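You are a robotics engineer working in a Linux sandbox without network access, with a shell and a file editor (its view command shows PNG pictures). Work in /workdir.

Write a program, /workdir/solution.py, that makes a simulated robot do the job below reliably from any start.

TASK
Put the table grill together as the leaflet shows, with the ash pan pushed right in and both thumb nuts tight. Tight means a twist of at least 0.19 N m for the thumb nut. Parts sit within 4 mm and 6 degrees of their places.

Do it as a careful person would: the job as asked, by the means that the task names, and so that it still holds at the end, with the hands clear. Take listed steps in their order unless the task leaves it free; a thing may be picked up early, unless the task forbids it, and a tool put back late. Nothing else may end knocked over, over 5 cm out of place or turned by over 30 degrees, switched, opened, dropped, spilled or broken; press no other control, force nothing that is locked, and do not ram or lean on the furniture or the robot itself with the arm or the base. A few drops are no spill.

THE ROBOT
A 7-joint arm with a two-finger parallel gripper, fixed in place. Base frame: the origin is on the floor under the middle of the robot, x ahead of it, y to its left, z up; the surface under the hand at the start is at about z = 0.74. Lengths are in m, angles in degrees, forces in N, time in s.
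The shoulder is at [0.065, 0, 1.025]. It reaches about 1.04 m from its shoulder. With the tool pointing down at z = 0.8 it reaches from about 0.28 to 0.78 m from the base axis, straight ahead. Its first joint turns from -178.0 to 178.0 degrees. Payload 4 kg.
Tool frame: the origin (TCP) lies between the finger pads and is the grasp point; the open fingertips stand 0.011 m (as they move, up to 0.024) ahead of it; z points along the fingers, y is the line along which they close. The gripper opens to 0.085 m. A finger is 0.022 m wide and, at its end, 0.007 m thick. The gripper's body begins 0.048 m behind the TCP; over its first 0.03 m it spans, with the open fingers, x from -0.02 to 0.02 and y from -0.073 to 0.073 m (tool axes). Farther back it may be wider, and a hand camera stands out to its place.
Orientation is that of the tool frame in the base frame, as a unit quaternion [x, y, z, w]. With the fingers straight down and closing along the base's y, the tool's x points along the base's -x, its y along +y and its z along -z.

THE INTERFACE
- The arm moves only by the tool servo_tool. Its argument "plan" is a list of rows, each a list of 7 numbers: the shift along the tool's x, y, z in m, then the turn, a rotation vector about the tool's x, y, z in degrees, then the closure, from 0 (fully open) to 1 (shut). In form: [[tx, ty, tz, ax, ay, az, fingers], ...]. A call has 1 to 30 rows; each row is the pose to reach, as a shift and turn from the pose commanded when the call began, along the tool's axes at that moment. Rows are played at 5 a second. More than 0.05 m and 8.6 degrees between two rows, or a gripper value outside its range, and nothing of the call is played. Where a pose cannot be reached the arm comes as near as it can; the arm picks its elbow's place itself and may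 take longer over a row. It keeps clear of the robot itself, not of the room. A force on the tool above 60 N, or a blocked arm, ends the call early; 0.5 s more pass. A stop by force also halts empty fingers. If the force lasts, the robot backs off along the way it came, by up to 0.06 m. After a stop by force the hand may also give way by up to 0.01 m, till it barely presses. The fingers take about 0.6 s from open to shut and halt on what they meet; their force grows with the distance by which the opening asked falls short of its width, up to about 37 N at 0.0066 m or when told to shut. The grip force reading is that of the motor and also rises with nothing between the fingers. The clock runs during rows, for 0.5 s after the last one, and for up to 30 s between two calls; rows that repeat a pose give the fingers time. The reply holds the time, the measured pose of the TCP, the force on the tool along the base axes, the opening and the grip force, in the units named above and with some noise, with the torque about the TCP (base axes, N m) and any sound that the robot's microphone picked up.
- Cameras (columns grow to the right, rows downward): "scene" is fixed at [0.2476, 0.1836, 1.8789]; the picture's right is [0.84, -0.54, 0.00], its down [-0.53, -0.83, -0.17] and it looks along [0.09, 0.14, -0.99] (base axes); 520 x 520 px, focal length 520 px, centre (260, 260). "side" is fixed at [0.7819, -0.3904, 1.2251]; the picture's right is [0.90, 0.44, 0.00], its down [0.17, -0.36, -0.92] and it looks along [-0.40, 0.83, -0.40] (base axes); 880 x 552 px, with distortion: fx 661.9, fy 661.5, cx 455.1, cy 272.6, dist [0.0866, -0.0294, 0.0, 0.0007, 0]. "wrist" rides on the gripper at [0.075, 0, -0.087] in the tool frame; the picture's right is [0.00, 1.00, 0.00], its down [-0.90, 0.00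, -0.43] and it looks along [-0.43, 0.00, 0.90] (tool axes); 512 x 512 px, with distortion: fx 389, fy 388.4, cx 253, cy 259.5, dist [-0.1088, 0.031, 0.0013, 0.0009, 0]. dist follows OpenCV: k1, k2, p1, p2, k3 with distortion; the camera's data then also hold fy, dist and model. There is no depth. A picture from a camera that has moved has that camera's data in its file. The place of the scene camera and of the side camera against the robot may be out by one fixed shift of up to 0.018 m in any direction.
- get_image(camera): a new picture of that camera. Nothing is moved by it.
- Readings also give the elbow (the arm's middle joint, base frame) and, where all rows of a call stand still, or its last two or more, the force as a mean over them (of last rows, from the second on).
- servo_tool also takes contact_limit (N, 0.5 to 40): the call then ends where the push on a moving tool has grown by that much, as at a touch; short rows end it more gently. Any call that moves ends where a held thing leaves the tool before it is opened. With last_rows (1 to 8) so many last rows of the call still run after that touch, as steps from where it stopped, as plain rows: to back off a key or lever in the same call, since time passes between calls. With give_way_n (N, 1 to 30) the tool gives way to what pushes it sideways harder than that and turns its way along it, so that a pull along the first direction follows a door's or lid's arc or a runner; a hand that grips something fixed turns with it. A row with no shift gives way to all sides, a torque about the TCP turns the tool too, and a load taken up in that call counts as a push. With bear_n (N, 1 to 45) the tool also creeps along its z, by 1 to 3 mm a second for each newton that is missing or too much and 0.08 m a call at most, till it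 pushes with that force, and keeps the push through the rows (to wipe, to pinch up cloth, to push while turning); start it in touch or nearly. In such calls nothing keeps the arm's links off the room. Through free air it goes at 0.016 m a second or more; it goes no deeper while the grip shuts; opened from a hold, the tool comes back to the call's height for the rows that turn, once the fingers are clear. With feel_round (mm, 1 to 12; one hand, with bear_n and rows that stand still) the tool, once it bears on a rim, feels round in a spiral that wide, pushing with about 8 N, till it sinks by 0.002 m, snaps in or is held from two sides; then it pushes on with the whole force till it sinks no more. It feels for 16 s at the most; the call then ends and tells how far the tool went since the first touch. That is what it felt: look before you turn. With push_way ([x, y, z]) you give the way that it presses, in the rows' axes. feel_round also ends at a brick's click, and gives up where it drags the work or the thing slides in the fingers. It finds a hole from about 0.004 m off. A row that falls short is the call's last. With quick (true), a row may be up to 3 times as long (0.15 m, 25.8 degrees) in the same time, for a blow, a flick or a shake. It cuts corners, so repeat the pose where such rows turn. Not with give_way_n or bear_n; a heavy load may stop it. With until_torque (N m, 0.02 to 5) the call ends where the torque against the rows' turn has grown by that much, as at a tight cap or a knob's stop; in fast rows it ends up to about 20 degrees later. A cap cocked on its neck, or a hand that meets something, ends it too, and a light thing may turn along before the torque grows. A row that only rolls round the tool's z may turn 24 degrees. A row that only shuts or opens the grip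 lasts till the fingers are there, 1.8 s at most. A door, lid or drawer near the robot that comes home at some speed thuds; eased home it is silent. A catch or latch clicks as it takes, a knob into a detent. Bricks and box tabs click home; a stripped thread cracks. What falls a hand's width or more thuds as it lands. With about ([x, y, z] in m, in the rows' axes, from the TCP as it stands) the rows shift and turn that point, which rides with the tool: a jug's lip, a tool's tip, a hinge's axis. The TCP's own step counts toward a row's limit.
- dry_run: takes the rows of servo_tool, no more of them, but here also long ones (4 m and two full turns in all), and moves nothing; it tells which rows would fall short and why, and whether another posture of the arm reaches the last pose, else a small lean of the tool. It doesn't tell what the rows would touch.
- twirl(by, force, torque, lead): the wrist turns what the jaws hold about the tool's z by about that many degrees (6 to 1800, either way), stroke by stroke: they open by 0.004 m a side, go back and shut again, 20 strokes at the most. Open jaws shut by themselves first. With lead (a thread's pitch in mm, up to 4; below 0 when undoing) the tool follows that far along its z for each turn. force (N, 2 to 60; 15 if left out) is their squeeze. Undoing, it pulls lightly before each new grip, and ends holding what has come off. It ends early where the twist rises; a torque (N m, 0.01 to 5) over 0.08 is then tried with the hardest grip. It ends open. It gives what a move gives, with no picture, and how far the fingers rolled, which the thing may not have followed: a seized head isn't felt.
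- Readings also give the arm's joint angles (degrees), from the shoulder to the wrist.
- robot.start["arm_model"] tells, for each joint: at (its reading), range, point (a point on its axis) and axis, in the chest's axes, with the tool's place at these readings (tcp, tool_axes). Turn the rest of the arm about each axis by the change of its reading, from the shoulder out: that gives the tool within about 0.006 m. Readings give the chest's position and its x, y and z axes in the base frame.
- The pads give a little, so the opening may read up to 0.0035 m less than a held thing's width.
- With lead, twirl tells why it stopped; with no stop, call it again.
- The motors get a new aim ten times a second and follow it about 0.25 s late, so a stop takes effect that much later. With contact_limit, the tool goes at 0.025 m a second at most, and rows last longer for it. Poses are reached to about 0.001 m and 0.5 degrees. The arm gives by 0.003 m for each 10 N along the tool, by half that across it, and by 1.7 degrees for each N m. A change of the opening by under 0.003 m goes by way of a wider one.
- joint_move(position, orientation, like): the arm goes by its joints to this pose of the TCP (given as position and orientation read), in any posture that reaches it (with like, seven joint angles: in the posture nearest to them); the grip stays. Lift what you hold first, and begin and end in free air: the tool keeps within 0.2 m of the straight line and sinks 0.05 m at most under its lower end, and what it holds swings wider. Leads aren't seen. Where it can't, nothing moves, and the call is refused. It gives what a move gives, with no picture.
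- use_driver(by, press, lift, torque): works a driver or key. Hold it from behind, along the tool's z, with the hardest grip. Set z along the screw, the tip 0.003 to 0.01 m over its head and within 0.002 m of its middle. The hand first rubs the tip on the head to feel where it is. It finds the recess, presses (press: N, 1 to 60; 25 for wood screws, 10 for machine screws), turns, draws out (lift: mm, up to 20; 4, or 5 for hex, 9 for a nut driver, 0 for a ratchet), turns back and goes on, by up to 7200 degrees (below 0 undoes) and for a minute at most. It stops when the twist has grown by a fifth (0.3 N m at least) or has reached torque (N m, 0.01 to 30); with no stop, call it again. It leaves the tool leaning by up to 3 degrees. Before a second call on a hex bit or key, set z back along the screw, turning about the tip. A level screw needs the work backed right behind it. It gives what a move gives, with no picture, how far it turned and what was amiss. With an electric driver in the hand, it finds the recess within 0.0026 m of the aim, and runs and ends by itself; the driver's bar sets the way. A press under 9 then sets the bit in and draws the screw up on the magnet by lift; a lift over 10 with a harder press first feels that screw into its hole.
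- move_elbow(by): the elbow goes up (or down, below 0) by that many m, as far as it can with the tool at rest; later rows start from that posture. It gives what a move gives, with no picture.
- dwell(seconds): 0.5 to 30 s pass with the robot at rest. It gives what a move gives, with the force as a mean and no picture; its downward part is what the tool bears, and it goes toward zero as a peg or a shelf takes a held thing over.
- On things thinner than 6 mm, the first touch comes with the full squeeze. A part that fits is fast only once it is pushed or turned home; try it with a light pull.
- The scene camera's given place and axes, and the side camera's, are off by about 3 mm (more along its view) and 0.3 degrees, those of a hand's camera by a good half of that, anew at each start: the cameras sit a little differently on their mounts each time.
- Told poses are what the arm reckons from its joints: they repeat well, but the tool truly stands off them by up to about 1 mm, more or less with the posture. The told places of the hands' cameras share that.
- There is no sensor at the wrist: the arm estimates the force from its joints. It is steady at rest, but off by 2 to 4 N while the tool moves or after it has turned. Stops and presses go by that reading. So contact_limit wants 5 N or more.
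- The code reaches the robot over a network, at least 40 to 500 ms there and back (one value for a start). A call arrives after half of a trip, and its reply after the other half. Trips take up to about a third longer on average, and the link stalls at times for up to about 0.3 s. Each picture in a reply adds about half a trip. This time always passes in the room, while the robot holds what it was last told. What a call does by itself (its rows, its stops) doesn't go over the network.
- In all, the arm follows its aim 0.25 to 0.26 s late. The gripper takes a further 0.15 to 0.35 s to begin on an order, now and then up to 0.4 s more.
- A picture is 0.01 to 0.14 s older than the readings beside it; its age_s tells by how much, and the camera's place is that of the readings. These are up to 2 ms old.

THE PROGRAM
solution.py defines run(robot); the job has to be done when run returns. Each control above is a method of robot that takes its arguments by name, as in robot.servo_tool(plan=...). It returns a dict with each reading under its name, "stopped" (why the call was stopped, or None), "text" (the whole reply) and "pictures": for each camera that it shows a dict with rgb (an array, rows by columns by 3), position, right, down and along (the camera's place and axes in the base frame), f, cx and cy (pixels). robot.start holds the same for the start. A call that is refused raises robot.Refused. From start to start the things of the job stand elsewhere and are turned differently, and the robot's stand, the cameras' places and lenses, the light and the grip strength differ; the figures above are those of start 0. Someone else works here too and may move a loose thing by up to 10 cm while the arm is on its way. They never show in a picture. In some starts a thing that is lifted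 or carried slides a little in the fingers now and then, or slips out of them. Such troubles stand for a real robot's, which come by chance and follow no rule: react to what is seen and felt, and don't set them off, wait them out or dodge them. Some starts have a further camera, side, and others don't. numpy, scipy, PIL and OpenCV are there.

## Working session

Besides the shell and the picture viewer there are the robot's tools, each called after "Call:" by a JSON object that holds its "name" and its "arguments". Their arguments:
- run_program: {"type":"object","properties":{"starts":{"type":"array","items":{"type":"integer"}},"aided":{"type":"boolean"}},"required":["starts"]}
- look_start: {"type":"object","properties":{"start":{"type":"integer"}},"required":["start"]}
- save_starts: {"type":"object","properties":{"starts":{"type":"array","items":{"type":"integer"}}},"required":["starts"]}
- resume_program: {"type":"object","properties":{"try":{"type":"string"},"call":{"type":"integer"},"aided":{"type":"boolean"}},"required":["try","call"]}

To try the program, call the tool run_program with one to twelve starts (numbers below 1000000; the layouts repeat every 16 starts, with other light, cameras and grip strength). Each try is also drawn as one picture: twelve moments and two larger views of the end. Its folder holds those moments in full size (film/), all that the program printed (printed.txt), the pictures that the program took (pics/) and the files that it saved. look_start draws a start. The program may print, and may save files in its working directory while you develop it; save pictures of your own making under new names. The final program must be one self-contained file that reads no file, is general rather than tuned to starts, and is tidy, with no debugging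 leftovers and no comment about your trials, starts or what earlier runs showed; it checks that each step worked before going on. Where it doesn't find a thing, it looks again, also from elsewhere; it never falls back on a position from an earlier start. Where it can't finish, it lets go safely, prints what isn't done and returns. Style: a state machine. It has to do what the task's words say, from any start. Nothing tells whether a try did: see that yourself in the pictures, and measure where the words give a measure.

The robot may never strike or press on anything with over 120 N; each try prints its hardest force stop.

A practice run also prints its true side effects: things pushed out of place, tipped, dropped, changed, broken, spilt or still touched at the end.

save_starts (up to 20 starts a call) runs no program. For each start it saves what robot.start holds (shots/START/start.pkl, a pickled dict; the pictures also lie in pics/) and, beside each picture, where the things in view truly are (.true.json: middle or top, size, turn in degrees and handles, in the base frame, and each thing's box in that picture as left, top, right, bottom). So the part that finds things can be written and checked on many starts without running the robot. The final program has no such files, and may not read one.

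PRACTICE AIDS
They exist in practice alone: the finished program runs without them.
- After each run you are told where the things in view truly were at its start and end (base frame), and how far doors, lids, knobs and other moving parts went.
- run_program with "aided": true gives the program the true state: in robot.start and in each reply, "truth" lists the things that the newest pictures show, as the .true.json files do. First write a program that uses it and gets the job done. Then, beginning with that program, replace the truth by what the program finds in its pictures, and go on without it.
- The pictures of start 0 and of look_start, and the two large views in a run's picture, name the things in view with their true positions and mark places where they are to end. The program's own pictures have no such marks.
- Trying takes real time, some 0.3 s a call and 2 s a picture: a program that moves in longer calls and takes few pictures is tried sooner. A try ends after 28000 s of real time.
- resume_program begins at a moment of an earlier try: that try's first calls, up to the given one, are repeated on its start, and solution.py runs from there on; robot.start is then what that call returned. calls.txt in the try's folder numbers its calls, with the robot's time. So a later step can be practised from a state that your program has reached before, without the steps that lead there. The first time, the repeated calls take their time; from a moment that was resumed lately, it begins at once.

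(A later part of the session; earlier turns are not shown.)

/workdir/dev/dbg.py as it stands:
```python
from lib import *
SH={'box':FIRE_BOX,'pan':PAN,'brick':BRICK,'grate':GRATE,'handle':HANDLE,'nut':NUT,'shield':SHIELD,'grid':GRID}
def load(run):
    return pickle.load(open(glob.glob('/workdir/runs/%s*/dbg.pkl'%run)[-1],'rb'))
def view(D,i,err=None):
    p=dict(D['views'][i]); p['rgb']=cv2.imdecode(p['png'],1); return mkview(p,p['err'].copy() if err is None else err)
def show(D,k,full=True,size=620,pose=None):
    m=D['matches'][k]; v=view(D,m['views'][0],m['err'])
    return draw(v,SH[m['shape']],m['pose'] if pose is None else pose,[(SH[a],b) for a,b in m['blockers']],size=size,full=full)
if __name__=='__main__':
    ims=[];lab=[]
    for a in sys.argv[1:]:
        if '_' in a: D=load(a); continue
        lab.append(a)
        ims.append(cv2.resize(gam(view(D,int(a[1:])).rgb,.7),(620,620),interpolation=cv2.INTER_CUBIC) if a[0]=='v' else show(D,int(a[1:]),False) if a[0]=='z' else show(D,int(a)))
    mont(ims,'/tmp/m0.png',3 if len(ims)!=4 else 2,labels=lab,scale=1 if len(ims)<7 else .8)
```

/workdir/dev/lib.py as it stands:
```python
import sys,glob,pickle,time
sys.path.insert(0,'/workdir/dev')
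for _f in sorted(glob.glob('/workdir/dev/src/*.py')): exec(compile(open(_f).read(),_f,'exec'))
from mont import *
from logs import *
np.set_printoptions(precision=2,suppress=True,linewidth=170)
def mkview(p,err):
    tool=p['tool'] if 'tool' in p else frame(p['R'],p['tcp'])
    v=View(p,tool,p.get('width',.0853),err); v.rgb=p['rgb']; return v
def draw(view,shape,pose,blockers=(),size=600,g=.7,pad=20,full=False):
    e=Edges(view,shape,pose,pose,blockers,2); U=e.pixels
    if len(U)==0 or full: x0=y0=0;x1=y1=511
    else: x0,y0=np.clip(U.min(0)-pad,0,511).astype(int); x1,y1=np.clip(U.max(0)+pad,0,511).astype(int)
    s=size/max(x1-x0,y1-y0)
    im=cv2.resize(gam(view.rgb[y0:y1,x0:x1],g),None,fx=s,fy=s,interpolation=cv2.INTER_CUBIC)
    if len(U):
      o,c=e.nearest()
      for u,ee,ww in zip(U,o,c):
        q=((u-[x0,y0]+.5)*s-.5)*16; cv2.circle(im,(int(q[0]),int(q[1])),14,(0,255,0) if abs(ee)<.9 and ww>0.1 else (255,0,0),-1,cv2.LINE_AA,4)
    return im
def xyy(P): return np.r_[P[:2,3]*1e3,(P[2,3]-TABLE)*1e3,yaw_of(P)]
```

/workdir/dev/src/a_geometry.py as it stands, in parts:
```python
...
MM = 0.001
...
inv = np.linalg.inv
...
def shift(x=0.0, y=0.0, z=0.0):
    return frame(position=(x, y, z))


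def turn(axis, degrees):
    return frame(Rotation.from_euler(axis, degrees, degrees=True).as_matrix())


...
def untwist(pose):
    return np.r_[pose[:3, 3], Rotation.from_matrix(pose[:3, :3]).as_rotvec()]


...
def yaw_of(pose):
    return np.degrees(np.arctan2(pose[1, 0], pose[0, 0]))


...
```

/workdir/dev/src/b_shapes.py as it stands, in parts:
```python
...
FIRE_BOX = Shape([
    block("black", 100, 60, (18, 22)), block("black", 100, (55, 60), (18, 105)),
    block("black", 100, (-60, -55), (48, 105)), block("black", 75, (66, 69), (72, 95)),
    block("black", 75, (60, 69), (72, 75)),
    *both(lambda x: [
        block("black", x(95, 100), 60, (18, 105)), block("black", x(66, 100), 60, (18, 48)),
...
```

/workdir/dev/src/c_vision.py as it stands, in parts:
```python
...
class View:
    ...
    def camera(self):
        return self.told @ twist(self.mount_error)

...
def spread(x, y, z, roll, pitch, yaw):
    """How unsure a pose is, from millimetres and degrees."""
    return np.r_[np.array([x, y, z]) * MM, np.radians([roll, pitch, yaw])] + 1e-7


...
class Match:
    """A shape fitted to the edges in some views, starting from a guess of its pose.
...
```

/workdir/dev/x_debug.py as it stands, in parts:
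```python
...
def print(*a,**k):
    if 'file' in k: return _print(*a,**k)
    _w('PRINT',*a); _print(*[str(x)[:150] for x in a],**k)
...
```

```bash
cd /workdir/runs/008_start35; tail -22 trace.txt | cut -c1-210; cd ../008_start46; grep -A30 "STATE screw_on" trace.txt | grep -E "twirl|view|servo|STATE" | cut -c1-420 | head -36
```

```text
27770.2   view 3458 TRUE grill handle [0.023, 0.48, 0.752] 22.0 0 [0.74, 0.764] mine [-624.4  194.8  763. ]
27770.2 STATE cover fire brick place 1 grip (0, 14)
27770.2   match 6914 brick v [3458] q0.22 n146 merit 0.39 d [ 1.07  1.76 -0.   -0.    0.   -0.07] at [-596.87  224.77  740.     44.93]
27770.2   match 6915 brick v [3458] q0.11 n177 merit 0.31 d [ 1.36  1.66 -0.   -0.    0.   -0.94] at [-624.63  196.91  740.     45.2 ]
27770.2 STATE seek fire brick place 1 grip (0, 14)
27772.9   #10614 servo_tool {'plan': 1} p [-613.4  205.3  882.3] F [0.6 5.1 3.8] w85.1 q [  7  33  82 -21] |  
27778.0   #10615 servo_tool {'plan': 21} p [-599.7  168.6 1008.5] F [-2.8  7.1  3.1] w85.1 q [-4 36 86 68] |  
27778.0   view 3459 TRUE grill handle [0.023, 0.48, 0.752] 22.0 0 [0.74, 0.764] mine [-624.4  194.8  763. ]
27778.0 STATE cover fire brick place 1 grip (0, 14)
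27778.0   match 6916 brick v [3459] q0.55 n177 merit 0.88 d [ 1.63 -1.75 -0.    0.    0.   -0.37] at [-621.99  194.69  740.     44.63]
27778.0   match 6917 brick v [3459] q0.48 n176 merit 0.78 d [ 1.39 -1.57 -0.    0.    0.   -0.1 ] at [-566.29  250.65  740.     44.9 ]
27778.0 STATE choose fire brick place 1 grip (0, 14)
27778.0 STATE plan_step fire brick place 1 grip (0, 14)
27778.0 STATE fetch fire brick place 1 grip (0, 14)
27781.0   #10617 servo_tool {'plan': 1} p [-599.7  168.8 1008.6] F [-3.   7.2  2.8] w30.8 q [-4 36 86 68] |  
27786.1   #10618 servo_tool {'plan': 21} p [-611.1  205.7  881.6] F [-0.3  6.1  4.7] w30.8 q [  8  35  80 -22] |  
27786.1   view 3460 TRUE grill handle [0.023, 0.48, 0.752] 22.0 0 [0.74, 0.764] mine [-622.   194.7  763. ]
27786.1 STATE cover fire brick place 1 grip (0, 14)
27786.1   match 6918 brick v [3460] q0.12 n177 merit 0.32 d [ 2.56  1.94 -0.   -0.    0.    0.52] at [-621.53  197.87  740.     45.15]
27786.1   match 6919 brick v [3460] q0.16 n139 merit 0.31 d [ 4.15 -5.24  0.    0.    0.    5.86] at [-591.55  220.89  740.     41.86]
27786.1 STATE seek fire brick place 1 grip (0, 14)
27788.7   #10620 servo_tool {'plan': 1} p [-611.2  205.8  882. ] F [-0.5  5.7  4. ] w85.1 q [  8  35  80 -22] |  
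 440.5 STATE screw_on thumb nut place 0 grip (0, 26)
 444.0   #176 servo_tool {'plan': 15, 'contact_limit': 5.0} p [448.5 445.9 886.4] F [-0.2 -0.9 -0.5] w26.1 q [ 6 69 66  3] | stopped in row 12: the force on the tool changed by as much  
 444.0   view 39 TRUE thumb nut [0.448, 0.447, 0.863] 60.0 0 [0.855, 0.871] mine [449.5 447.1 885.5]
 494.5   #178 twirl {'by': 720, 'force': 15, 'torque': 0.28, 'lead': 1.0} p [448.9 446.7 884.9] F [-2.  -4.5 -2. ] w39.8 q [  35   68   70 -163] |  fingers rolled: 720.0 strokes: 5
 494.5   view 40 TRUE thumb nut [0.448, 0.447, 0.861] 63.0 0 [0.853, 0.869] mine [449.5 447.1 885.5]
 554.9   #180 twirl {'by': 720, 'force': 15, 'torque': 0.28, 'lead': 1.0} p [448.5 446.4 883.6] F [-1.4 -3.5 -3.4] w38.6 q [  33   68   70 -164] |  fingers rolled: 720.0 strokes: 5
 554.9   view 41 TRUE thumb nut [0.448, 0.447, 0.859] 64.0 0 [0.851, 0.867] mine [449.5 447.1 885.5]
 615.0   #182 twirl {'by': 720, 'force': 15, 'torque': 0.28, 'lead': 1.0} p [448.9 446.2 881.6] F [-1.6 -1.4 -2.1] w38.6 q [  32   68   70 -164] |  fingers rolled: 720.0 strokes: 5
 615.0   view 42 TRUE thumb nut [0.448, 0.447, 0.857] 64.0 0 [0.849, 0.865] mine [449.5 447.1 885.5]
 637.6   #184 twirl {'by': 720, 'force': 15, 'torque': 0.28, 'lead': 1.0} p [448.8 446.4 882. ] F [-2.4 -0.8  0.2] w38.6 q [ -5  67  66 -29] | the twist at the wrist rose to the torque asked for fingers rolled: 21.0 strokes: 2 stopped: the twist at the wrist rose to the torque asked for
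 637.6   view 43 TRUE thumb nut [0.448, 0.447, 0.857] 37.0 0 [0.849, 0.865] mine [449.5 447.1 885.5]
 637.6 STATE release thumb nut place 0 grip (0, 26)
 640.5   #186 servo_tool {'plan': 1} p [448.8 446.4 882. ] F [-1.9 -1.7  0.1] w32.8 q [ -5  67  66 -29] |  
 642.7   #187 servo_tool {'plan': 6} p [448.7 446.6 942.5] F [-0.3 -0.8  0.4] w32.8 q [ -5  62  75 -28] |  
 642.7 STATE inspect thumb nut place 0 grip (0, 26)
 644.6   #188 servo_tool {'plan': 1} p [448.6 446.5 942.1] F [-0.4 -1.3  0.9] w85.0 q [ -5  62  75 -28] |  
 647.0   #189 servo_tool {'plan': 7} p [ 467.1  452.9 1008.4] F [-1.4 -0.4 -0.1] w85.0 q [ -5  47  89 -27] |  
 647.0   view 44 TRUE thumb nut [0.448, 0.447, 0.857] 37.0 0 [0.849, 0.865] mine [448.5 446.1 856.7]
 647.0 STATE choose thumb nut place 0 grip (0, 26)
 647.0 STATE plan_step thumb nut place 0 grip (0, 26)
 647.0 STATE fetch thumb nut place 1 grip (0, 26)
 650.0   #191 servo_tool {'plan': 1} p [ 466.9  453.  1008.6] F [-1.8 -0.5  0.4] w41.7 q [ -5  47  89 -27] |  
 654.5   #192 servo_tool {'plan': 16} p [370.3 188.7 856. ] F [-0.1 -1.3  0.8] w41.7 q [-12 118  39  21] |  
 654.5   view 45 TRUE thumb nut [0.369, 0.189, 0.748] 109.0 0 [0.74, 0.756] mine [369.7 188.6 748. ]
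 654.5 STATE cover thumb nut place 1 grip (0, 26)
 657.3   #194 servo_tool {'plan': 4} p [369.2 188.2 821. ] F [ 0.1 -1.3 -1.3] w41.7 q [-10 120  32  19] |  
 673.8 STATE screw_on thumb nut place 1 grip (0, 26)
 676.9   #203 servo_tool {'plan': 15, 'contact_limit': 5.0} p [275.6 246.6 892.6] F [-0.2  0.  -1.6] w26.1 q [-15 122  42  -6] | stopped in row 10: the force on the tool changed by as much  
 676.9   view 48 TRUE thumb nut [0.276, 0.248, 0.869] 97.0 2 [0.861, 0.878] mine [277.  246.5 884.6]
 729.2   #205 twirl {'by': 720, 'force': 15, 'torque': 0.28, 'lead': 1.0} p [274.1 245.5 895. ] F [ 0.7 -2.3 -4.7] w0.0 q [ 123  124  109 -129] | the grip shut on nothing fingers rolled: 357.0 strokes: 5 stopped: the grip shut on nothing
 729.2   view 49 TRUE thumb nut [0.275, 0.247, 0.863] 68.0 0 [0.855, 0.871] mine [277.  246.5 884.6]
 729.2 STATE release thumb nut place 1 grip (0, 26)
 732.0   #207 servo_tool {'plan': 1} p [274.1 245.5 894.9] F [ 0.9 -2.3 -4.3] w32.8 q [ 123  124  109 -129] |  
 734.2   #208 servo_tool {'plan': 6} p [273.7 244.5 954.4] F [ 1.5 -3.  -5.1] w32.8 q [ 119  118   98 -140] |  
 734.2 STATE inspect thumb nut place 1 grip (0, 26)
 736.1   #209 servo_tool {'plan': 1} p [273.7 244.4 954.3] F [ 1.2 -3.  -4.2] w85.0 q [ 119  118   98 -140] |  
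```

```bash
cd /workdir/runs; sed -i '1500,$d' 008_start35/trace.txt; find 008_start35/pics -type f | sort | tail -n +200 | xargs rm; grep -E "match" 008_start35/trace.txt | head -30 | grep -E "brick|shield|grid" | cut -c1-150; for r in 008_start37 008_start32; do echo $r; grep -E "STATE|PRINT" $r/trace.txt | grep -v -E "cover|choose|plan_step|PRINT inspect|release" | awk '{printf "%d:%s(%s) ", $1,$3,$5}'; echo; done; grep -B22 -m2 "PRINT inspect handle" 008_start46/trace.txt | tail -23 | cut -c1-200
```

```text
  56.5   match 20 brick v [1, 0, 2] q0.69 n339 merit 1.10 d [ 2.63 -0.02  0.   -0.   -0.    3.77] at [-39.39 649.91 740.   111.76]
  56.5   match 21 brick v [0, 1, 2] q0.53 n179 merit 0.78 d [-1.66  2.98  0.   -0.    0.    0.04] at [-293.88  540.33  740.     45.04]
  56.5   match 22 brick v [0, 1, 2] q0.44 n176 merit 0.70 d [ 8.05 -1.85  0.   -0.    0.   -0.26] at [-298.98  610.4   740.    134.74]
  56.5   match 23 shield v [4, 3, 7] q0.54 n884 merit 0.80 d [-1.51  0.14 -0.   -0.   -0.   -1.47] at [754.43 390.29 740.   137.  ]
  56.5   match 24 shield v [1, 0, 2] q0.26 n635 merit 0.46 d [-1.18  2.81  0.    0.    0.    3.21] at [ 204.26  870.34  740.   -129.71]
  56.5   match 25 grid v [1, 2, 0] q0.67 n1782 merit 0.94 d [-1.1  -0.31  0.    0.    0.    1.32] at [194.45 742.94 740.   141.95]
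008_start37
0:survey(None) 21:calibrate(None) 53:take_stock(None) 108:arrange(None) 108:slide_box(None) 146:arrange(box) 146:slide_box(box) 183:arrange(box) 183:slide_box(box) 211:arrange(box) 211:slide_box(box) 248:arrange(box) 248:fetch(pan) 271:line_up(pan) 279:slide_in(pan) 281:back_out(pan) 282:line_up(pan) 286:slide_in(pan) 288:back_out(pan) 290:line_up(pan) 292:slide_in(pan) 294:back_out(pan) 295:line_up(pan) 298:slide_in(pan) 300:back_out(pan) 302:line_up(pan) 306:slide_in(pan) 308:back_out(pan) 309:line_up(pan) 311:slide_in(pan) 325:inspect(pan) 335:fetch(brick) 343:fetch(brick) 360:line_up(brick) 375:lower_in(brick) 383:inspect(brick) 387:fetch(brick) 406:line_up(brick) 418:lower_in(brick) 427:inspect(brick) 432:fetch(grate) 449:line_up(grate) 460:lower_in(grate) 469:back_out(grate) 471:line_up(grate) 475:lower_in(grate) 488:inspect(grate) 494:fetch(place) 513:line_up(place) 526:lower_in(place) 529:back_out(place) 531:line_up(place) 533:lower_in(place) 536:back_out(place) 538:line_up(place) 542:lower_in(place) 546:back_out(place) 548:line_up(place) 551:lower_in(place) 553:back_out(place) 554:line_up(place) 556:lower_in(place) 558:back_out(place) 559:line_up(place) 563:lower_in(place) 566:back_out(place) 568:set_aside(place) 586:fetch(place) 598:line_up(place) 611:lower_in(place) 613:back_out(place) 615:line_up(place) 619:lower_in(place) 621:back_out(place) 623:line_up(place) 626:lower_in(place) 630:back_out(place) 632:line_up(place) 633:lower_in(place) 636:back_out(place) 637:line_up(place) 641:lower_in(place) 643:back_out(place) 644:line_up(place) 647:lower_in(place) 651:back_out(place) 653:set_aside(place) 670:fetch(place) 682:line_up(place) 694:lower_in(place) 696:back_out(place) 698:line_up(place) 701:lower_in(place) 703:back_out(place) 704:line_up(place) 708:lower_in(place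) 712:back_out(place) 714:line_up(place) 717:lower_in(place) 719:back_out(place) 721:line_up(place) 725:lower_in(place) 727:back_out(place) 728:line_up(place) 732:lower_in(place) 733:back_out(place) 735:set_aside(place) 755:fetch(place) 774:line_up(place) 783:lower_in(place) 790:inspect(place) 795:fetch(place) 811:line_up(place) 826:lower_in(place) 833:inspect(place) 836:fetch(nut) 852:line_up(nut) 861:screw_on(nut) 864:nut(0.008334637759397023) 1061:inspect(nut) 1065:fetch(nut) 1074:fetch(nut) 1089:set_aside(nut) 1102:fetch(nut) 1116:line_up(nut) 1129:screw_on(nut) 1132:nut(0.007218897751883557) 1321:inspect(nut) 1336:fetch(shield) 1354:line_up(shield) 1371:lower_in(shield) 1380:inspect(shield) 1386:fetch(grid) 1408:line_up(grid) 1423:lower_in(grid) 1430:inspect(grid) 1434:finish(grid) 1437:The(is) 
008_start32
0:survey(None) 27:calibrate(None) 58:take_stock(None) 58:arrange(None) 58:fetch(pan) 99:fetch:(fingers) 102:seek(pan) 108:arrange(pan) 108:fetch(pan) 127:line_up(pan) 140:slide_in(pan) 153:inspect(pan) 164:fetch(brick) 181:line_up(brick) 191:lower_in(brick) 199:inspect(brick) 203:fetch(brick) 221:line_up(brick) 231:lower_in(brick) 239:inspect(brick) 242:fetch(grate) 261:line_up(grate) 270:lower_in(grate) 281:inspect(grate) 285:fetch(place) 301:line_up(place) 310:lower_in(place) 317:inspect(place) 321:fetch(place) 340:line_up(place) 349:lower_in(place) 356:inspect(place) 359:fetch(nut) 377:line_up(nut) 385:screw_on(nut) 388:nut(0.005846487211589313) 582:inspect(nut) 586:fetch(nut) 591:fetch(nut) 594:fetch(nut) 597:fetch(nut) 609:line_up(nut) 618:screw_on(nut) 621:nut(0.007051074365991505) 825:inspect(nut) 829:fetch(shield) 849:line_up(shield) 864:lower_in(shield) 867:back_out(shield) 869:line_up(shield) 873:lower_in(shield) 876:back_out(shield) 878:line_up(shield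) 878:lower_in(shield) 882:back_out(shield) 884:line_up(shield) 885:lower_in(shield) 893:inspect(shield) 896:fetch(grid) 917:line_up(grid) 928:lower_in(grid) 935:inspect(grid) 939:finish(grid) 941:The(is) 
 381.8   #148 servo_tool {'plan': 2} p [ 80.6 691.3 762.2] F [ 0.   0.6 -0.5] w85.0 q [-13  39  71  53] |  
 384.2   #149 servo_tool {'plan': 1} p [ 80.4 691.  762.5] F [ 0.5  0.9 -1.7] w69.8 q [-13  39  72  53] |  
 386.4   #150 servo_tool {'plan': 6} p [ 80.7 691.2 800.1] F [-0.1 -0.5 -1.4] w69.8 q [-13  38  76  54] |  
 386.4   view 33 TRUE grill handle [0.053, 0.709, 0.789] -34.0 0 [0.777, 0.801] mine [ 59.8 700.2 790.2]
 386.4   match 60 handle v [33] q0.74 n163  d [ 0.28 -0.01  0.93  0.05 -0.46  0.01] at [ 53.85 709.01 777.02 -33.62]
 386.4 STATE line_up handle place 1 grip (0, 70)
 394.7   #152 servo_tool {'plan': 30} p [246.1 211.6 895.1] F [ 0.9  2.4 -0.2] w69.8 q [  5 129  42   2] |  
 394.7   view 34 TRUE grill handle [0.268, 0.237, 0.885] -131.0 0 [0.872, 0.897] mine [259.4 229.  884.1]
 394.7   match 61 handle v [34] q0.76 n153  d [ 1.17 -0.46 -0.65 -0.05  0.49 -0.03] at [ 267.78  237.18  872.98 -130.95]
 394.7   match 62 box v [34] q0.72 n158  d [ 0.16  0.49 -0.04 -0.   -0.    0.14] at [362.34 347.   739.96  49.16]
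 397.1   #154 servo_tool {'plan': 2} p [245.9 211.6 893.9] F [0.3 2.1 0. ] w69.8 q [  5 129  41   2] |  
 397.1 STATE lower_in handle place 1 grip (0, 70)
 401.4   #155 servo_tool {'plan': 15, 'contact_limit': 6.0} p [246.1 212.3 867.8] F [-0.2  0.3  0.4] w69.8 q [  9 131  35   6] | stopped in row 15: the force on the tool changed by as much  
 401.4 STATE release handle place 1 grip (0, 70)
 403.2   #156 servo_tool {'plan': 1} p [246.1 212.3 867.8] F [0.6 0.5 0.1] w77.2 q [  8 131  35   6] |  
 405.5   #157 servo_tool {'plan': 6} p [245.6 211.9 927.5] F [ 0.2  0.6 -0.3] w77.2 q [  8 125  49   3] |  
 405.5 STATE inspect handle place 1 grip (0, 70)
 407.1   #158 servo_tool {'plan': 1} p [245.7 211.9 927.3] F [0.3 0.8 0.3] w85.0 q [  8 125  49   3] |  
 409.8   #159 servo_tool {'plan': 8} p [ 280.3  253.8 1005.1] F [0.6 2.1 3. ] w85.0 q [  7 107  66   2] |  
 409.8   view 35 TRUE grill handle [0.266, 0.236, 0.862] -130.0 12 [0.841, 0.883] mine [259.6 230.4 857. ]
 409.8   match 63 box v [35] q0.57 n251  d [ 0.12 -0.59 -0.17 -0.   -0.   -0.05] at [362.87 346.7  739.83  49.11]
 409.8   match 64 handle v [35] q0.49 n155  d [ 0.51 -0.03  0.3  -0.12 -0.02  1.13] at [ 267.17  236.93  845.26 -129.71]
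 409.8 PRINT inspect handle 0.4909925028774748 155 [ 0.51 -0.03  0.3  -0.12 -0.02  1.12]
```

```bash
cd /workdir/runs; tail -qn1 008_start{46,32,37}/trace.txt | cut -c1-200; grep -v -E "STATE|#" 008_start37/trace.txt | awk '($1>50&&$1<54)||($1>245&&$1<336)||($1>508&&$1<550)||($1>780&&$1<792)' | grep -v -E "merit 0.[0-6]" | cut -c1-165 | sed 's/  */ /g'; grep -E "contact_limit" 008_start37/trace.txt | awk '($1>275&&$1<326)||($1>508&&$1<570)' | cut -c1-130| sed 's/  */ /g'
```

```text
 873.6 END real 1118 cpu 58 err [-1.84 -0.5  -1.15  0.08  0.17  0.1 ]
 941.8 END real 1307 cpu 61 err [-0.72  1.18 -1.72 -0.1   0.18 -0.01]
1437.6 END real 2064 cpu 95 err [-1.8   0.21 -3.16 -0.08  0.22 -0.07]
 53.1 view 10 
 53.1 match 1 box v [7, 8, 9, 10, 2, 3] q0.35 n3872 d [ 0.64 -1.37 -0. 0. -0. -0.1 ] at [551.69 159.75 740. 176.05]
 53.1 match 2 box v [7, 8, 9, 10, 2, 3] q0.32 n4077 d [-0.68 1.28 -0. -0. 0. -0.12] at [551.64 159.67 740. -3.96]
 53.1 match 3 box v [7, 8, 9, 10, 2, 3] q0.43 n3887 d [ 0.25 0.63 0. 0. 0. -0.05] at [551.4 159.14 740. 176.01]
 53.1 match 4 box v [7, 8, 9, 10, 2, 3] q0.43 n3887 d [-0.01 0.12 -0. 0. 0. 0.07] at [551.4 159.02 740. 176.08]
 53.1 match 5 box v [7, 8, 9, 10, 2, 3] q0.37 n4084 d [ 0.01 -0.16 -0. -0. -0. 0.06] at [551.39 158.98 740. -3.93]
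 53.1 match 6 box v [7, 8, 9, 10, 2, 3] q0.45 n3883 d [-0.55 0.1 -0. 0. -0. 0.22] at [551.94 158.88 740. 176.3 ]
 53.1 match 7 box v [7, 8, 9, 10, 2, 3] q0.45 n3883 d [-0.06 0.01 -0. 0. 0. 0. ] at [552. 158.87 740. 176.3 ]
 53.1 match 8 box v [7, 8, 9, 10, 2, 3] q0.39 n4077 d [ 0.05 -0.12 -0. -0. -0. -0.03] at [551.98 158.76 740. -3.73]
 53.1 match 9 box v [7, 8, 9, 10, 2, 3] q0.46 n3888 d [-0.24 0.04 -0. 0. 0. 0.04] at [552.24 158.81 740. 176.34]
 53.1 match 10 pan v [5, 4, 3] q0.55 n906 merit 1.03 d [ 0.69 -1.97 0. 0. 0. -2.04] at [ 586.57 -176.67 740. -13.85]
 53.1 match 12 grate v [10, 2, 1] q0.43 n1669 merit 0.94 d [-1.22 -1.09 -0. -0. -0. -1.75] at [551.51 424.3 740. 94.25]
 53.1 match 14 handle v [6, 5, 4] q0.64 n514 merit 1.05 d [ 1.31 -2.02 0. 0. -0. -4.13] at [ 424.9 -180.55 740. -72.7 ]
 53.1 match 15 handle v [2, 1, 0] q0.64 n497 merit 1.03 d [ 1.6 -1.39 0. -0. -0. -2.26] at [422.07 463.51 740. 134.88]
 53.1 match 17 nut v [9, 7, 10] q0.46 n260 merit 0.82 d [-0.28 -1.47 -0. -0. -0. 0.01] at [566.02 11.93 740. 0.01]
 53.1 match 18 nut v [8, 7, 9] q0.44 n330 merit 0.77 d [ 0.87 -1.66 0. -0. -0. -1.2 ] at [595.57 272.02 740. 13.8 ]
 53.1 match 20 brick v [1, 0, 2] q0.58 n389 merit 0.90 d [ 7.77 0.59 0. 0. 0. -7.46] at [453.5 620.36 740. 10.54]
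 53.1 match 23 shield v [4, 7, 3] q0.48 n945 merit 0.74 d [-4.9 -1.73 0. -0. -0. -0.82] at [ 741.26 -102.87 740. 104.41]
 53.1 match 25 grid v [10, 2, 1] q0.44 n1855 merit 0.71 d [-2.48 2.31 -0. 0. -0. -0.55] at [679.99 410.92 740. 89.45]
 248.2 view 26 TRUE grill fire box [0.494, 0.174, 0.801] 18.0 0 [0.74, 0.863] mine [538.3 173.1 801. ]
 248.2 match 35 box v [26] q0.68 n404 merit 0.98 d [-3.64 2.92 -0. -0. 0. -0.47] at [495.96 167.2 740. 18.08]
 258.4 view 27 TRUE ash pan [0.586, -0.176, 0.754] -14.0 0 [0.74, 0.768] mine [ 584.2 -171.3 754. ]
 258.4 match 36 pan v [27] q0.54 n228 merit 1.04 d [-0.08 1.78 -0. 0. 0. -1.35] at [ 582.86 -178.91 740. -13.16]
 271.8 view 28 TRUE ash pan [0.585, -0.176, 0.791] -14.0 0 [0.777, 0.806] mine [ 580.7 -173.4 791.3]
 271.8 match 37 pan v [28] q0.43 n74 d [-0.08 0.16 0.41 -0.41 -0.38 0.18] at [ 582.91 -178.23 777.38 -13.45]
 277.5 view 29 TRUE ash pan [0.54, 0.035, 0.779] 18.0 0 [0.764, 0.793] mine [541.7 39.1 778.6]
 277.5 match 38 pan v [29] q0.56 n72 d [-0.11 0.03 -0.8 -0.06 0.13 -0.1 ] at [539.93 31.85 765.24 18.03]
 277.5 match 39 box v [29] q0.00 n0 d [0. 0. 0. 0. 0. 0.] at [495.96 167.2 740. 18.08]
 282.8 view 30 TRUE ash pan [0.54, 0.036, 0.778] 18.0 1 [0.763, 0.794] mine [541.1 39.9 779.1]
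 282.8 match 40 pan v [30] q0.65 n72 d [-0.13 0.02 0.25 0. 0.47 -0. ] at [539.67 32.84 764.65 18.67]
 282.8 match 41 box v [30] q0.00 n0 d [0. 0. 0. 0. 0. 0.] at [495.96 167.2 740. 18.08]
 290.4 view 31 TRUE ash pan [0.541, 0.036, 0.779] 17.0 0 [0.764, 0.793] mine [542. 39.9 779.4]
 290.4 match 42 pan v [31] q0.65 n73 d [-0.13 0.02 0.45 0.02 0.01 -0.13] at [540.22 33.18 765.07 18.23]
 290.4 match 43 box v [31] q0.00 n0 d [0. 0. 0. 0. 0. 0.] at [495.96 167.2 740. 18.08]
 295.6 view 32 TRUE ash pan [0.54, 0.034, 0.78] 18.0 1 [0.765, 0.796] mine [541.1 38.4 780.8]
 295.6 match 44 pan v [32] q0.58 n74 d [ 0.85 0.01 -0.74 0.02 0.02 -0.16] at [539.72 30.38 767.1 18.03]
 295.6 match 45 box v [32] q0.00 n0 d [0. 0. 0. 0. 0. 0.] at [495.96 167.2 740. 18.08]
 297.3 view 33 TRUE ash pan [0.54, 0.036, 0.776] 18.0 0 [0.762, 0.791] mine [541.5 39.3 777. ]
 297.3 match 46 pan v [33] q0.59 n74 d [ 0.07 -0.02 -0.09 -0.03 -0.01 0.01] at [540.02 32.23 763.11 18.09]
 297.3 match 47 box v [33] q0.00 n0 d [0. 0. 0. 0. 0. 0.] at [495.96 167.2 740. 18.08]
 302.5 view 34 TRUE ash pan [0.539, 0.036, 0.776] 18.0 0 [0.761, 0.79] mine [541. 38.9 776.3]
 302.5 match 48 pan v [34] q0.59 n73 d [-0.19 0.05 -0.11 -0. 0.28 -0. ] at [539.34 31.96 762.13 18.13]
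 302.5 match 49 box v [34] q0.00 n0 d [0. 0. 0. 0. 0. 0.] at [495.96 167.2 740. 18.08]
 309.9 view 35 TRUE ash pan [0.542, 0.036, 0.778] 18.0 0 [0.764, 0.793] mine [543.6 39.8 778.9]
 309.9 match 50 pan v [35] q0.59 n74 d [ 0. 0.03 0.5 0.02 -0.27 -0.11] at [541.87 33.07 764.73 18.04]
 309.9 match 51 box v [35] q0.00 n0 d [0. 0. 0. 0. 0. 0.] at [495.96 167.2 740. 18.08]
 335.9 view 36 TRUE ash pan [0.5, 0.152, 0.776] 18.0 0 [0.762, 0.79] mine [503.1 157.1 776. ]
 335.9 match 52 box v [36] q0.65 n524 d [-1.11 3.24 0.27 -0. -0. 0.22] at [493.9 169.94 740.27 18.31]
 335.9 match 53 pan v [36] q0.54 n250 d [-1.32 2.71 -1.45 2.55 -0.71 0.15] at [499.45 152.26 760.55 18.22]
 335.9 PRINT inspect ash pan 0.5446862992163185 250 [-1.32 2.71 -1.45 2.53 -0.71 0.15]
 513.6 view 53 TRUE grill handle [0.422, 0.463, 0.789] 135.0 0 [0.777, 0.801] mine [416. 470.1 789.6]
 513.6 match 80 handle v [53] q0.77 n118 d [ 0.29 -0.46 -0.31 -0.54 0.14 -0.52] at [423.68 463.39 778.19 135.03]
 522.2 view 54 TRUE grill handle [0.632, 0.218, 0.883] 18.0 0 [0.871, 0.895] mine [635.7 225.8 883.7]
 522.2 match 81 handle v [54] q0.51 n119 d [ 1.06 0.04 -1.58 -0.13 -0.09 -0.27] at [632.74 214.63 873.42 18.44]
 522.2 match 82 box v [54] q0.59 n163 d [-1.58 -3.77 0.56 -0. -0. -0.16] at [494.97 166.26 740.56 18.15]
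 531.6 view 55 TRUE grill handle [0.63, 0.215, 0.883] 17.0 1 [0.87, 0.895] mine [634.4 221.4 884.9]
 531.6 match 83 handle v [55] q0.49 n119 d [ 0.16 -0.07 -0.68 -0.07 -0.04 -0.19] at [631.24 211.26 873.6 18.22]
 531.6 match 84 box v [55] q0.60 n155 d [-0.21 -0.3 0.52 -0. -0. 0.03] at [494.86 165.92 740.52 18.18]
 538.4 view 56 TRUE grill handle [0.63, 0.215, 0.881] 18.0 0 [0.869, 0.894] mine [634.8 221.3 884.3]
 538.4 match 85 handle v [56] q0.54 n119 d [ 0.17 0.02 -0. 0.04 0.19 -0.09] at [631.61 211.04 872.29 18.47]
 538.4 match 86 box v [56] q0.60 n152 d [ 0.12 -0.24 0.58 -0. -0. 0.08] at [495.05 165.73 740.58 18.27]
 548.3 view 57 TRUE grill handle [0.633, 0.216, 0.881] 17.0 1 [0.869, 0.894] mine [637. 222.2 884.6]
 548.3 match 87 handle v [57] q0.50 n120 d [-0.11 -0.01 0.04 0.06 0.05 0. ] at [633.75 212.48 872.46 17.89]
 548.3 match 88 box v [57] q0.55 n156 d [-0.09 0.06 0.5 -0. -0. 0.03] at [494.95 165.76 740.5 18.29]
 781.7 view 81 TRUE grill handle [0.635, 0.211, 0.881] 18.0 1 [0.869, 0.894] mine [637.3 220.3 884.4]
 781.7 match 126 handle v [81] q0.64 n130 d [ 1.93 -0.4 1.55 -0.15 -0.2 -0.36] at [633.13 211.76 870.85 18.6 ]
 781.7 match 127 box v [81] q0.67 n211 d [ 1.03 3.61 0.18 -0. -0. -0.02] at [494.98 169.1 740.18 18.42]
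 281.2 #117 servo_tool {'plan': 29, 'contact_limit': 7.0} p [556.8 -20.6 793. ] F [ 1.4 -1.2 -3.6] w27.9 q [ 12 84 64 -37] | s
 288.8 #123 servo_tool {'plan': 29, 'contact_limit': 7.0} p [557.5 -20.9 792.8] F [ 1.1 -1.9 -0.7] w27.9 q [ 12 83 65 -36] | s
 294.0 #127 servo_tool {'plan': 28, 'contact_limit': 7.0} p [558.2 -21.3 796.3] F [-0.7 -1.3 -0.9] w27.9 q [ 12 83 66 -37] | s
 300.9 #133 servo_tool {'plan': 28, 'contact_limit': 7.0} p [557.7 -21.3 790.6] F [ 3.6 0.5 -2. ] w27.9 q [ 12 83 65 -36] | s
 308.3 #139 servo_tool {'plan': 28, 'contact_limit': 7.0} p [559.6 -20.3 792.8] F [-0.7 -3.3 -1.4] w27.9 q [ 12 82 66 -37] | s
 317.9 #143 servo_tool {'plan': 28, 'contact_limit': 7.0} p [523.7 73.6 792.3] F [ 0.1 -1.1 -0.5] w27.9 q [ 9 95 56 -41] | 
 321.3 #145 servo_tool {'plan': 8, 'contact_limit': 7.0} p [521.2 84.6 790.9] F [-0.9 -5.6 -2.1] w27.9 q [ 9 95 55 -42] | 
 529.9 #244 servo_tool {'plan': 14, 'contact_limit': 6.0} p [663.6 222.6 880.8] F [ 0.8 -1.5 -1.5] w22.5 q [ 30 54 76 -80] | s
 536.6 #248 servo_tool {'plan': 15, 'contact_limit': 6.0} p [663. 222.6 882.4] F [ 2.5 -0.5 -0.1] w21.9 q [ 30 54 76 -80] | s
 546.3 #254 servo_tool {'plan': 15, 'contact_limit': 6.0} p [663.5 222.3 876.2] F [2. 0.7 0.9] w21.9 q [ 30 53 76 -80] | stop
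 553.2 #259 servo_tool {'plan': 15, 'contact_limit': 6.0} p [661.3 222.5 894. ] F [0.6 1.3 1.7] w21.9 q [ 30 52 78 -80] | stop
 558.0 #263 servo_tool {'plan': 15, 'contact_limit': 6.0} p [662.1 223.6 894.3] F [-2.2 0. 2.1] w21.9 q [ 29 53 78 -80] | s
 566.7 #269 servo_tool {'plan': 14, 'contact_limit': 6.0} p [663.5 221.7 877.8] F [ 2.2 4.3 -2.9] w21.9 q [ 29 54 75 -80] | s
```

```bash
cd /workdir/runs; grep -h move_elbow -B1 008_start{46,32,37}/trace.txt | grep "#" | cut -c1-170 | sed 's/  */ /g' | head -12; grep -v -E "STATE" 008_start32/trace.txt | awk '($1>845&&$1<894)||($1>68&&$1<109)' | grep -E "view|match|contact" | cut -c1-150 | sed 's/  */ /g'
```

```text
 5.7 #3 move_elbow {'by': 0.2} p [-138. 500.1 1150.3] F [-0.6 -2.5 -0.8] w85.0 q [-32 50 97 81] | out of reach, approached as far as the arm can: row 1
 11.0 #6 move_elbow {'by': 0.2} p [ 55.1 540. 1149.3] F [0.3 1.3 0.2] w85.0 q [-12 50 96 87] | out of reach, approached as far as the arm can: row 1
 56.5 #23 move_elbow {'by': 0.2} p [383.7 351.5 994.9] F [0.6 2.8 3.5] w85.0 q [ 26 84 73 -22] | out of reach, approached as far as the arm can: row 1
 90.4 #26 servo_tool {'plan': 1} p [372.4 328.1 935. ] F [1.8 3.4 5.3] w44.1 q [ 44 96 63 -91] | 
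 92.5 #27 move_elbow {'by': 0.2} p [372.5 328.2 935.3] F [-0.1 3.7 4.8] w44.1 q [ 20 95 60 -103] | out of reach, approached as far as the arm can: row 1
 175.2 #59 servo_tool {'plan': 1} p [356.2 336.3 922.4] F [-2. -2.9 -2.3] w30.0 q [-46 96 62 106] | 
 177.1 #60 move_elbow {'by': 0.2} p [356.3 336. 922.2] F [-1.9 -4.1 -1.9] w30.4 q [-27 96 58 116] | out of reach, approached as far as the arm can: row 1
 258.4 #95 servo_tool {'plan': 1} p [304.7 279.9 932.1] F [-2. 1.2 0.5] w85.0 q [-21 110 53 82] | 
 259.7 #96 move_elbow {'by': 0.2} p [304.7 279.9 932.1] F [-1.7 1.2 0.5] w85.0 q [-21 110 53 82] | out of reach, approached as far as the arm can: row 1
 264.9 #99 servo_tool {'plan': 1} p [290.7 294.2 950.7] F [-0.7 -1.2 1.9] w24.6 q [-22 107 58 79] | 
 266.2 #100 move_elbow {'by': 0.2} p [290.8 294.2 950.7] F [-0.8 -1.3 2.4] w24.6 q [-22 107 58 79] | out of reach, approached as far as the arm can: row 1
 315.4 #119 servo_tool {'plan': 1} p [363.7 347.8 882.7] F [ 1.2 0.5 -0.2] w85.0 q [-27 96 55 76] | 
 91.3 view 11 TRUE ash pan [0.621, 0.26, 0.754] 125.0 0 [0.74, 0.768] mine [613. 258. 754.]
 91.3 match 26 pan v [11] q0.73 n204 merit 1.19 d [ 0.28 -0.1 -0. -0. -0. 0.94] at [619.3 260.43 740. 124.88]
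 97.3 #35 servo_tool {'plan': 13, 'contact_limit': 7.0} p [669.5 295.3 767.6] F [-0.2 -0.5 0.2] w43.5 q [-3 46 68 8] | 
 108.1 view 12 TRUE ash pan [0.596, 0.196, 0.754] 120.0 0 [0.74, 0.768] mine [612.9 258.3 754. ]
 108.1 match 27 pan v [12] q0.79 n365 merit 1.38 d [-0.6 0.04 -0. 0. -0. 2.02] at [595.55 195.88 740. 120.06]
 849.8 view 59 TRUE wind shield [0.74, 0.433, 0.829] 121.0 16 [0.778, 0.88] mine [739.8 433.2 829.3]
 849.8 match 82 shield v [59] q0.66 n87 d [ 0.73 -0.21 0.36 -1.38 0.21 -0.06] at [751.51 441.81 783.96 121.63]
 860.4 view 60 TRUE wind shield [0.475, 0.506, 0.906] -57.0 2 [0.857, 0.954] mine [474.1 505.6 905.4]
 860.4 match 83 shield v [60] q0.73 n112 d [-0.51 0.23 -0.6 -0.16 -0.11 -0.05] at [473.46 506.12 858.58 -56.75]
 860.4 match 84 box v [60] q0.70 n427 d [-0.51 -0.16 0.41 -0. 0. -0.13] at [434.08 479.47 740.41 -56.68]
 867.8 #255 servo_tool {'plan': 22, 'contact_limit': 6.0} p [500.2 493. 924.1] F [-1.5 -1.2 -0.5] w2.4 q [ 6 43 81 -103] | stopped in row 15:
 869.5 view 61 TRUE wind shield [0.474, 0.505, 0.904] -57.0 2 [0.856, 0.952] mine [473.3 505. 905. ]
 869.5 match 85 shield v [61] q0.72 n112 d [-0.31 0.14 0.02 0.04 0.01 -0.05] at [473.2 505.2 857.47 -56.66]
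 869.5 match 86 box v [61] q0.79 n322 d [-0.16 0.15 0.19 0. -0. -0.05] at [434.12 479.69 740.19 -56.73]
 876.8 #261 servo_tool {'plan': 23, 'contact_limit': 6.0} p [500.3 494.1 924.2] F [-0.8 0.8 2.1] w2.4 q [ 6 42 82 -103] | stopped in row 15:
 878.4 view 62 TRUE wind shield [0.475, 0.505, 0.904] -57.0 2 [0.855, 0.953] mine [473.4 504.9 904.4]
 878.4 match 87 shield v [62] q0.72 n112 d [-0.05 0.19 -0.25 0. -0.06 0.04] at [473.19 505.13 857.22 -56.69]
 878.4 match 88 box v [62] q0.81 n358 d [-0.01 -0.23 0.32 -0. 0. -0.01] at [433.92 479.57 740.32 -56.74]
 882.4 #264 servo_tool {'plan': 22, 'contact_limit': 6.0} p [500.3 493.1 924.3] F [-1.5 0.1 1.2] w2.4 q [ 6 43 81 -103] | stopped in row 14:
 884.0 view 63 TRUE wind shield [0.476, 0.504, 0.904] -57.0 1 [0.855, 0.952] mine [474. 503.6 904.3]
 884.0 match 89 shield v [63] q0.66 n87 d [0.47 0.09 0.48 0.11 0.41 0.58] at [474.51 502.82 856.14 -57.29]
 884.0 match 90 box v [63] q0.75 n311 d [ 0.23 0.13 0.25 -0. 0. 0.06] at [434.16 479.45 740.25 -56.68]
 890.6 #268 servo_tool {'plan': 22, 'contact_limit': 6.0} p [499.3 494.4 904.7] F [1.6 0. 1.7] w2.4 q [ 6 45 79 -102] | 
```

```bash
cd /workdir/dev; cat >> src/c_vision.py <<'E'


def calibrate_mount(shape, pose, views):
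    """Learns the camera's true mount from views of a thing on the table, taken from several sides."""
    error = views[0].mount_error
    for unsure in (3.5, 1.5):
        slopes, offsets = [np.eye(5) * 0.02], [np.zeros(5)]
        matches = [Match(shape, pose, [view], spread(unsure, unsure, unsure, 0, 0, 0.3 * unsure)) for view in views]
        for view, match in zip(views, matches):
            weight = match.quality ** 2 * np.array([1, 1, 0.5])
            slopes.append(weight[:, None] * np.c_[np.eye(3)[:, :2], -view.camera[:3, :3]])
            offsets.append(weight * (match.pose - pose)[:3, 3])
        step = np.linalg.lstsq(np.vstack(slopes), np.hstack(offsets))[0]
        error[:3] += step[2:]
        pose = shift(*step[:2]) @ pose @ turn("z", np.median([yaw_of(inv(pose) @ match.pose) for match in matches]))
    for _ in range(3):
        match = Match(shape, pose, views, spread(0.5, 0.5, 0, 0, 0, 0.2), mount_spread=spread(2, 2, 4, 0.2, 0.2, 0.2))
        pose = match.pose
    return match
E
cat > z.py <<'E'
from dbg import *
for run in ('008_start37','008_start46','008_start32','007_start30'):
    D=load(run); m0=[m for m in D['matches'] if m['shape']=='box']; 
    for e0 in ([0,0,0],[3,-3,4],[-4,4,-5]):
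      err=np.r_[np.array(e0)*MM,0,0,0]; t=time.time()
      ids=[m for m in m0 if m['state']=='calibrate'][0]['views']; V=[view(D,i,err) for i in ids]
      M=calibrate_mount(FIRE_BOX,m0[0]['pose'],V); e1=err.copy()
      F=Match(FIRE_BOX,M.pose@turn('z',180),V,spread(1,1,0,0,0,.5))
      print(run,'q%.2f flip %.2f'%(M.quality,F.quality),xyy(M.pose),err*[1e3,1e3,1e3,57,57,57],'%.1fs'%(time.time()-t))
D=load('008_start46'); m=D['matches'][64]; v=view(D,35,m['err']); bl=[(SH[a],b) for a,b in m['blockers']]
for k,m in enumerate(D['matches']):
  if m['state']=='inspect' and m['shape']!='box':
    v=view(D,m['views'][0],m['err']); bl=[(SH[a],b) for a,b in m['blockers']]
    for sp in (spread(1.5,1.5,4,4,6,1),):
      M=Match(SH[m['shape']],m['guess'],[v],sp,blockers=bl); print(m['shape'],'%.2f -> %.2f'%(m['quality'],M.quality),untwist(inv(m['guess'])@M.pose)*[1e3,1e3,1e3,57,57,57])
E
python3 z.py
```

```text
008_start37 q0.64 flip 0.55 [551.09 157.59  -0.   176.15] [-1.24  2.26 -2.55  0.06 -0.05  0.05] 7.0s
008_start37 q0.64 flip 0.55 [551.08 157.59  -0.   176.16] [-1.23  2.27 -2.55  0.07 -0.05  0.05] 6.5s
008_start37 q0.64 flip 0.55 [551.09 157.59  -0.   176.16] [-1.23  2.27 -2.56  0.07 -0.05  0.05] 5.9s
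008_start46 q0.68 flip 0.56 [362.7  346.54  -0.    49.16] [-1.84 -0.5  -1.15  0.08  0.17  0.1 ] 6.7s
008_start46 q0.68 flip 0.56 [362.7  346.54  -0.    49.16] [-1.84 -0.5  -1.15  0.08  0.17  0.1 ] 7.6s
008_start46 q0.68 flip 0.56 [362.7  346.54  -0.    49.16] [-1.84 -0.5  -1.15  0.08  0.17  0.1 ] 6.8s
008_start32 q0.73 flip 0.62 [433.89 479.7   -0.   -56.69] [-0.72  1.18 -1.72 -0.09  0.18 -0.01] 7.5s
008_start32 q0.73 flip 0.62 [433.89 479.7   -0.   -56.68] [-0.72  1.18 -1.72 -0.1   0.18 -0.01] 6.7s
008_start32 q0.73 flip 0.62 [433.89 479.7   -0.   -56.69] [-0.72  1.18 -1.72 -0.09  0.18 -0.01] 6.4s
007_start30 q0.68 flip 0.57 [361.85 347.68  -0.    49.26] [-0.99 -0.01 -1.6  -0.27  0.19 -0.01] 6.4s
007_start30 q0.69 flip 0.57 [361.86 347.67  -0.    49.26] [-1.   -0.02 -1.61 -0.27  0.19 -0.01] 5.4s
007_start30 q0.69 flip 0.57 [361.86 347.68  -0.    49.26] [-1.   -0.01 -1.61 -0.27  0.2  -0.01] 6.6s
pan 0.59 -> 0.60 [ 1.18 -1.02  1.93 -0.31  5.79  0.03]
brick 0.67 -> 0.66 [-0.15  0.02  1.24 -0.4   0.06 -0.1 ]
brick 0.83 -> 0.81 [ 0.12 -0.2   0.88 -0.95 -1.42 -0.27]
grate 0.61 -> 0.62 [-1.56  0.57 -0.3  -0.35 -0.17  0.14]
handle 0.74 -> 0.74 [ 0.71  0.46  0.06 -0.95  0.74 -0.31]
handle 0.49 -> 0.48 [ 0.02 -0.02  1.18 -0.65  1.23  0.84]
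nut 0.70 -> 0.70 [ 0.41  0.03  0.48  0.8   1.6  -0.01]
nut 0.79 -> 0.83 [ 0.18 -0.25  3.84  0.46  0.4   0.03]
shield 0.74 -> 0.75 [ 0.2  -0.06  0.83  0.05 -0.01  0.06]
grid 0.64 -> 0.64 [ 0.74 -0.3   0.78 -0.16  0.02 -0.07]
```

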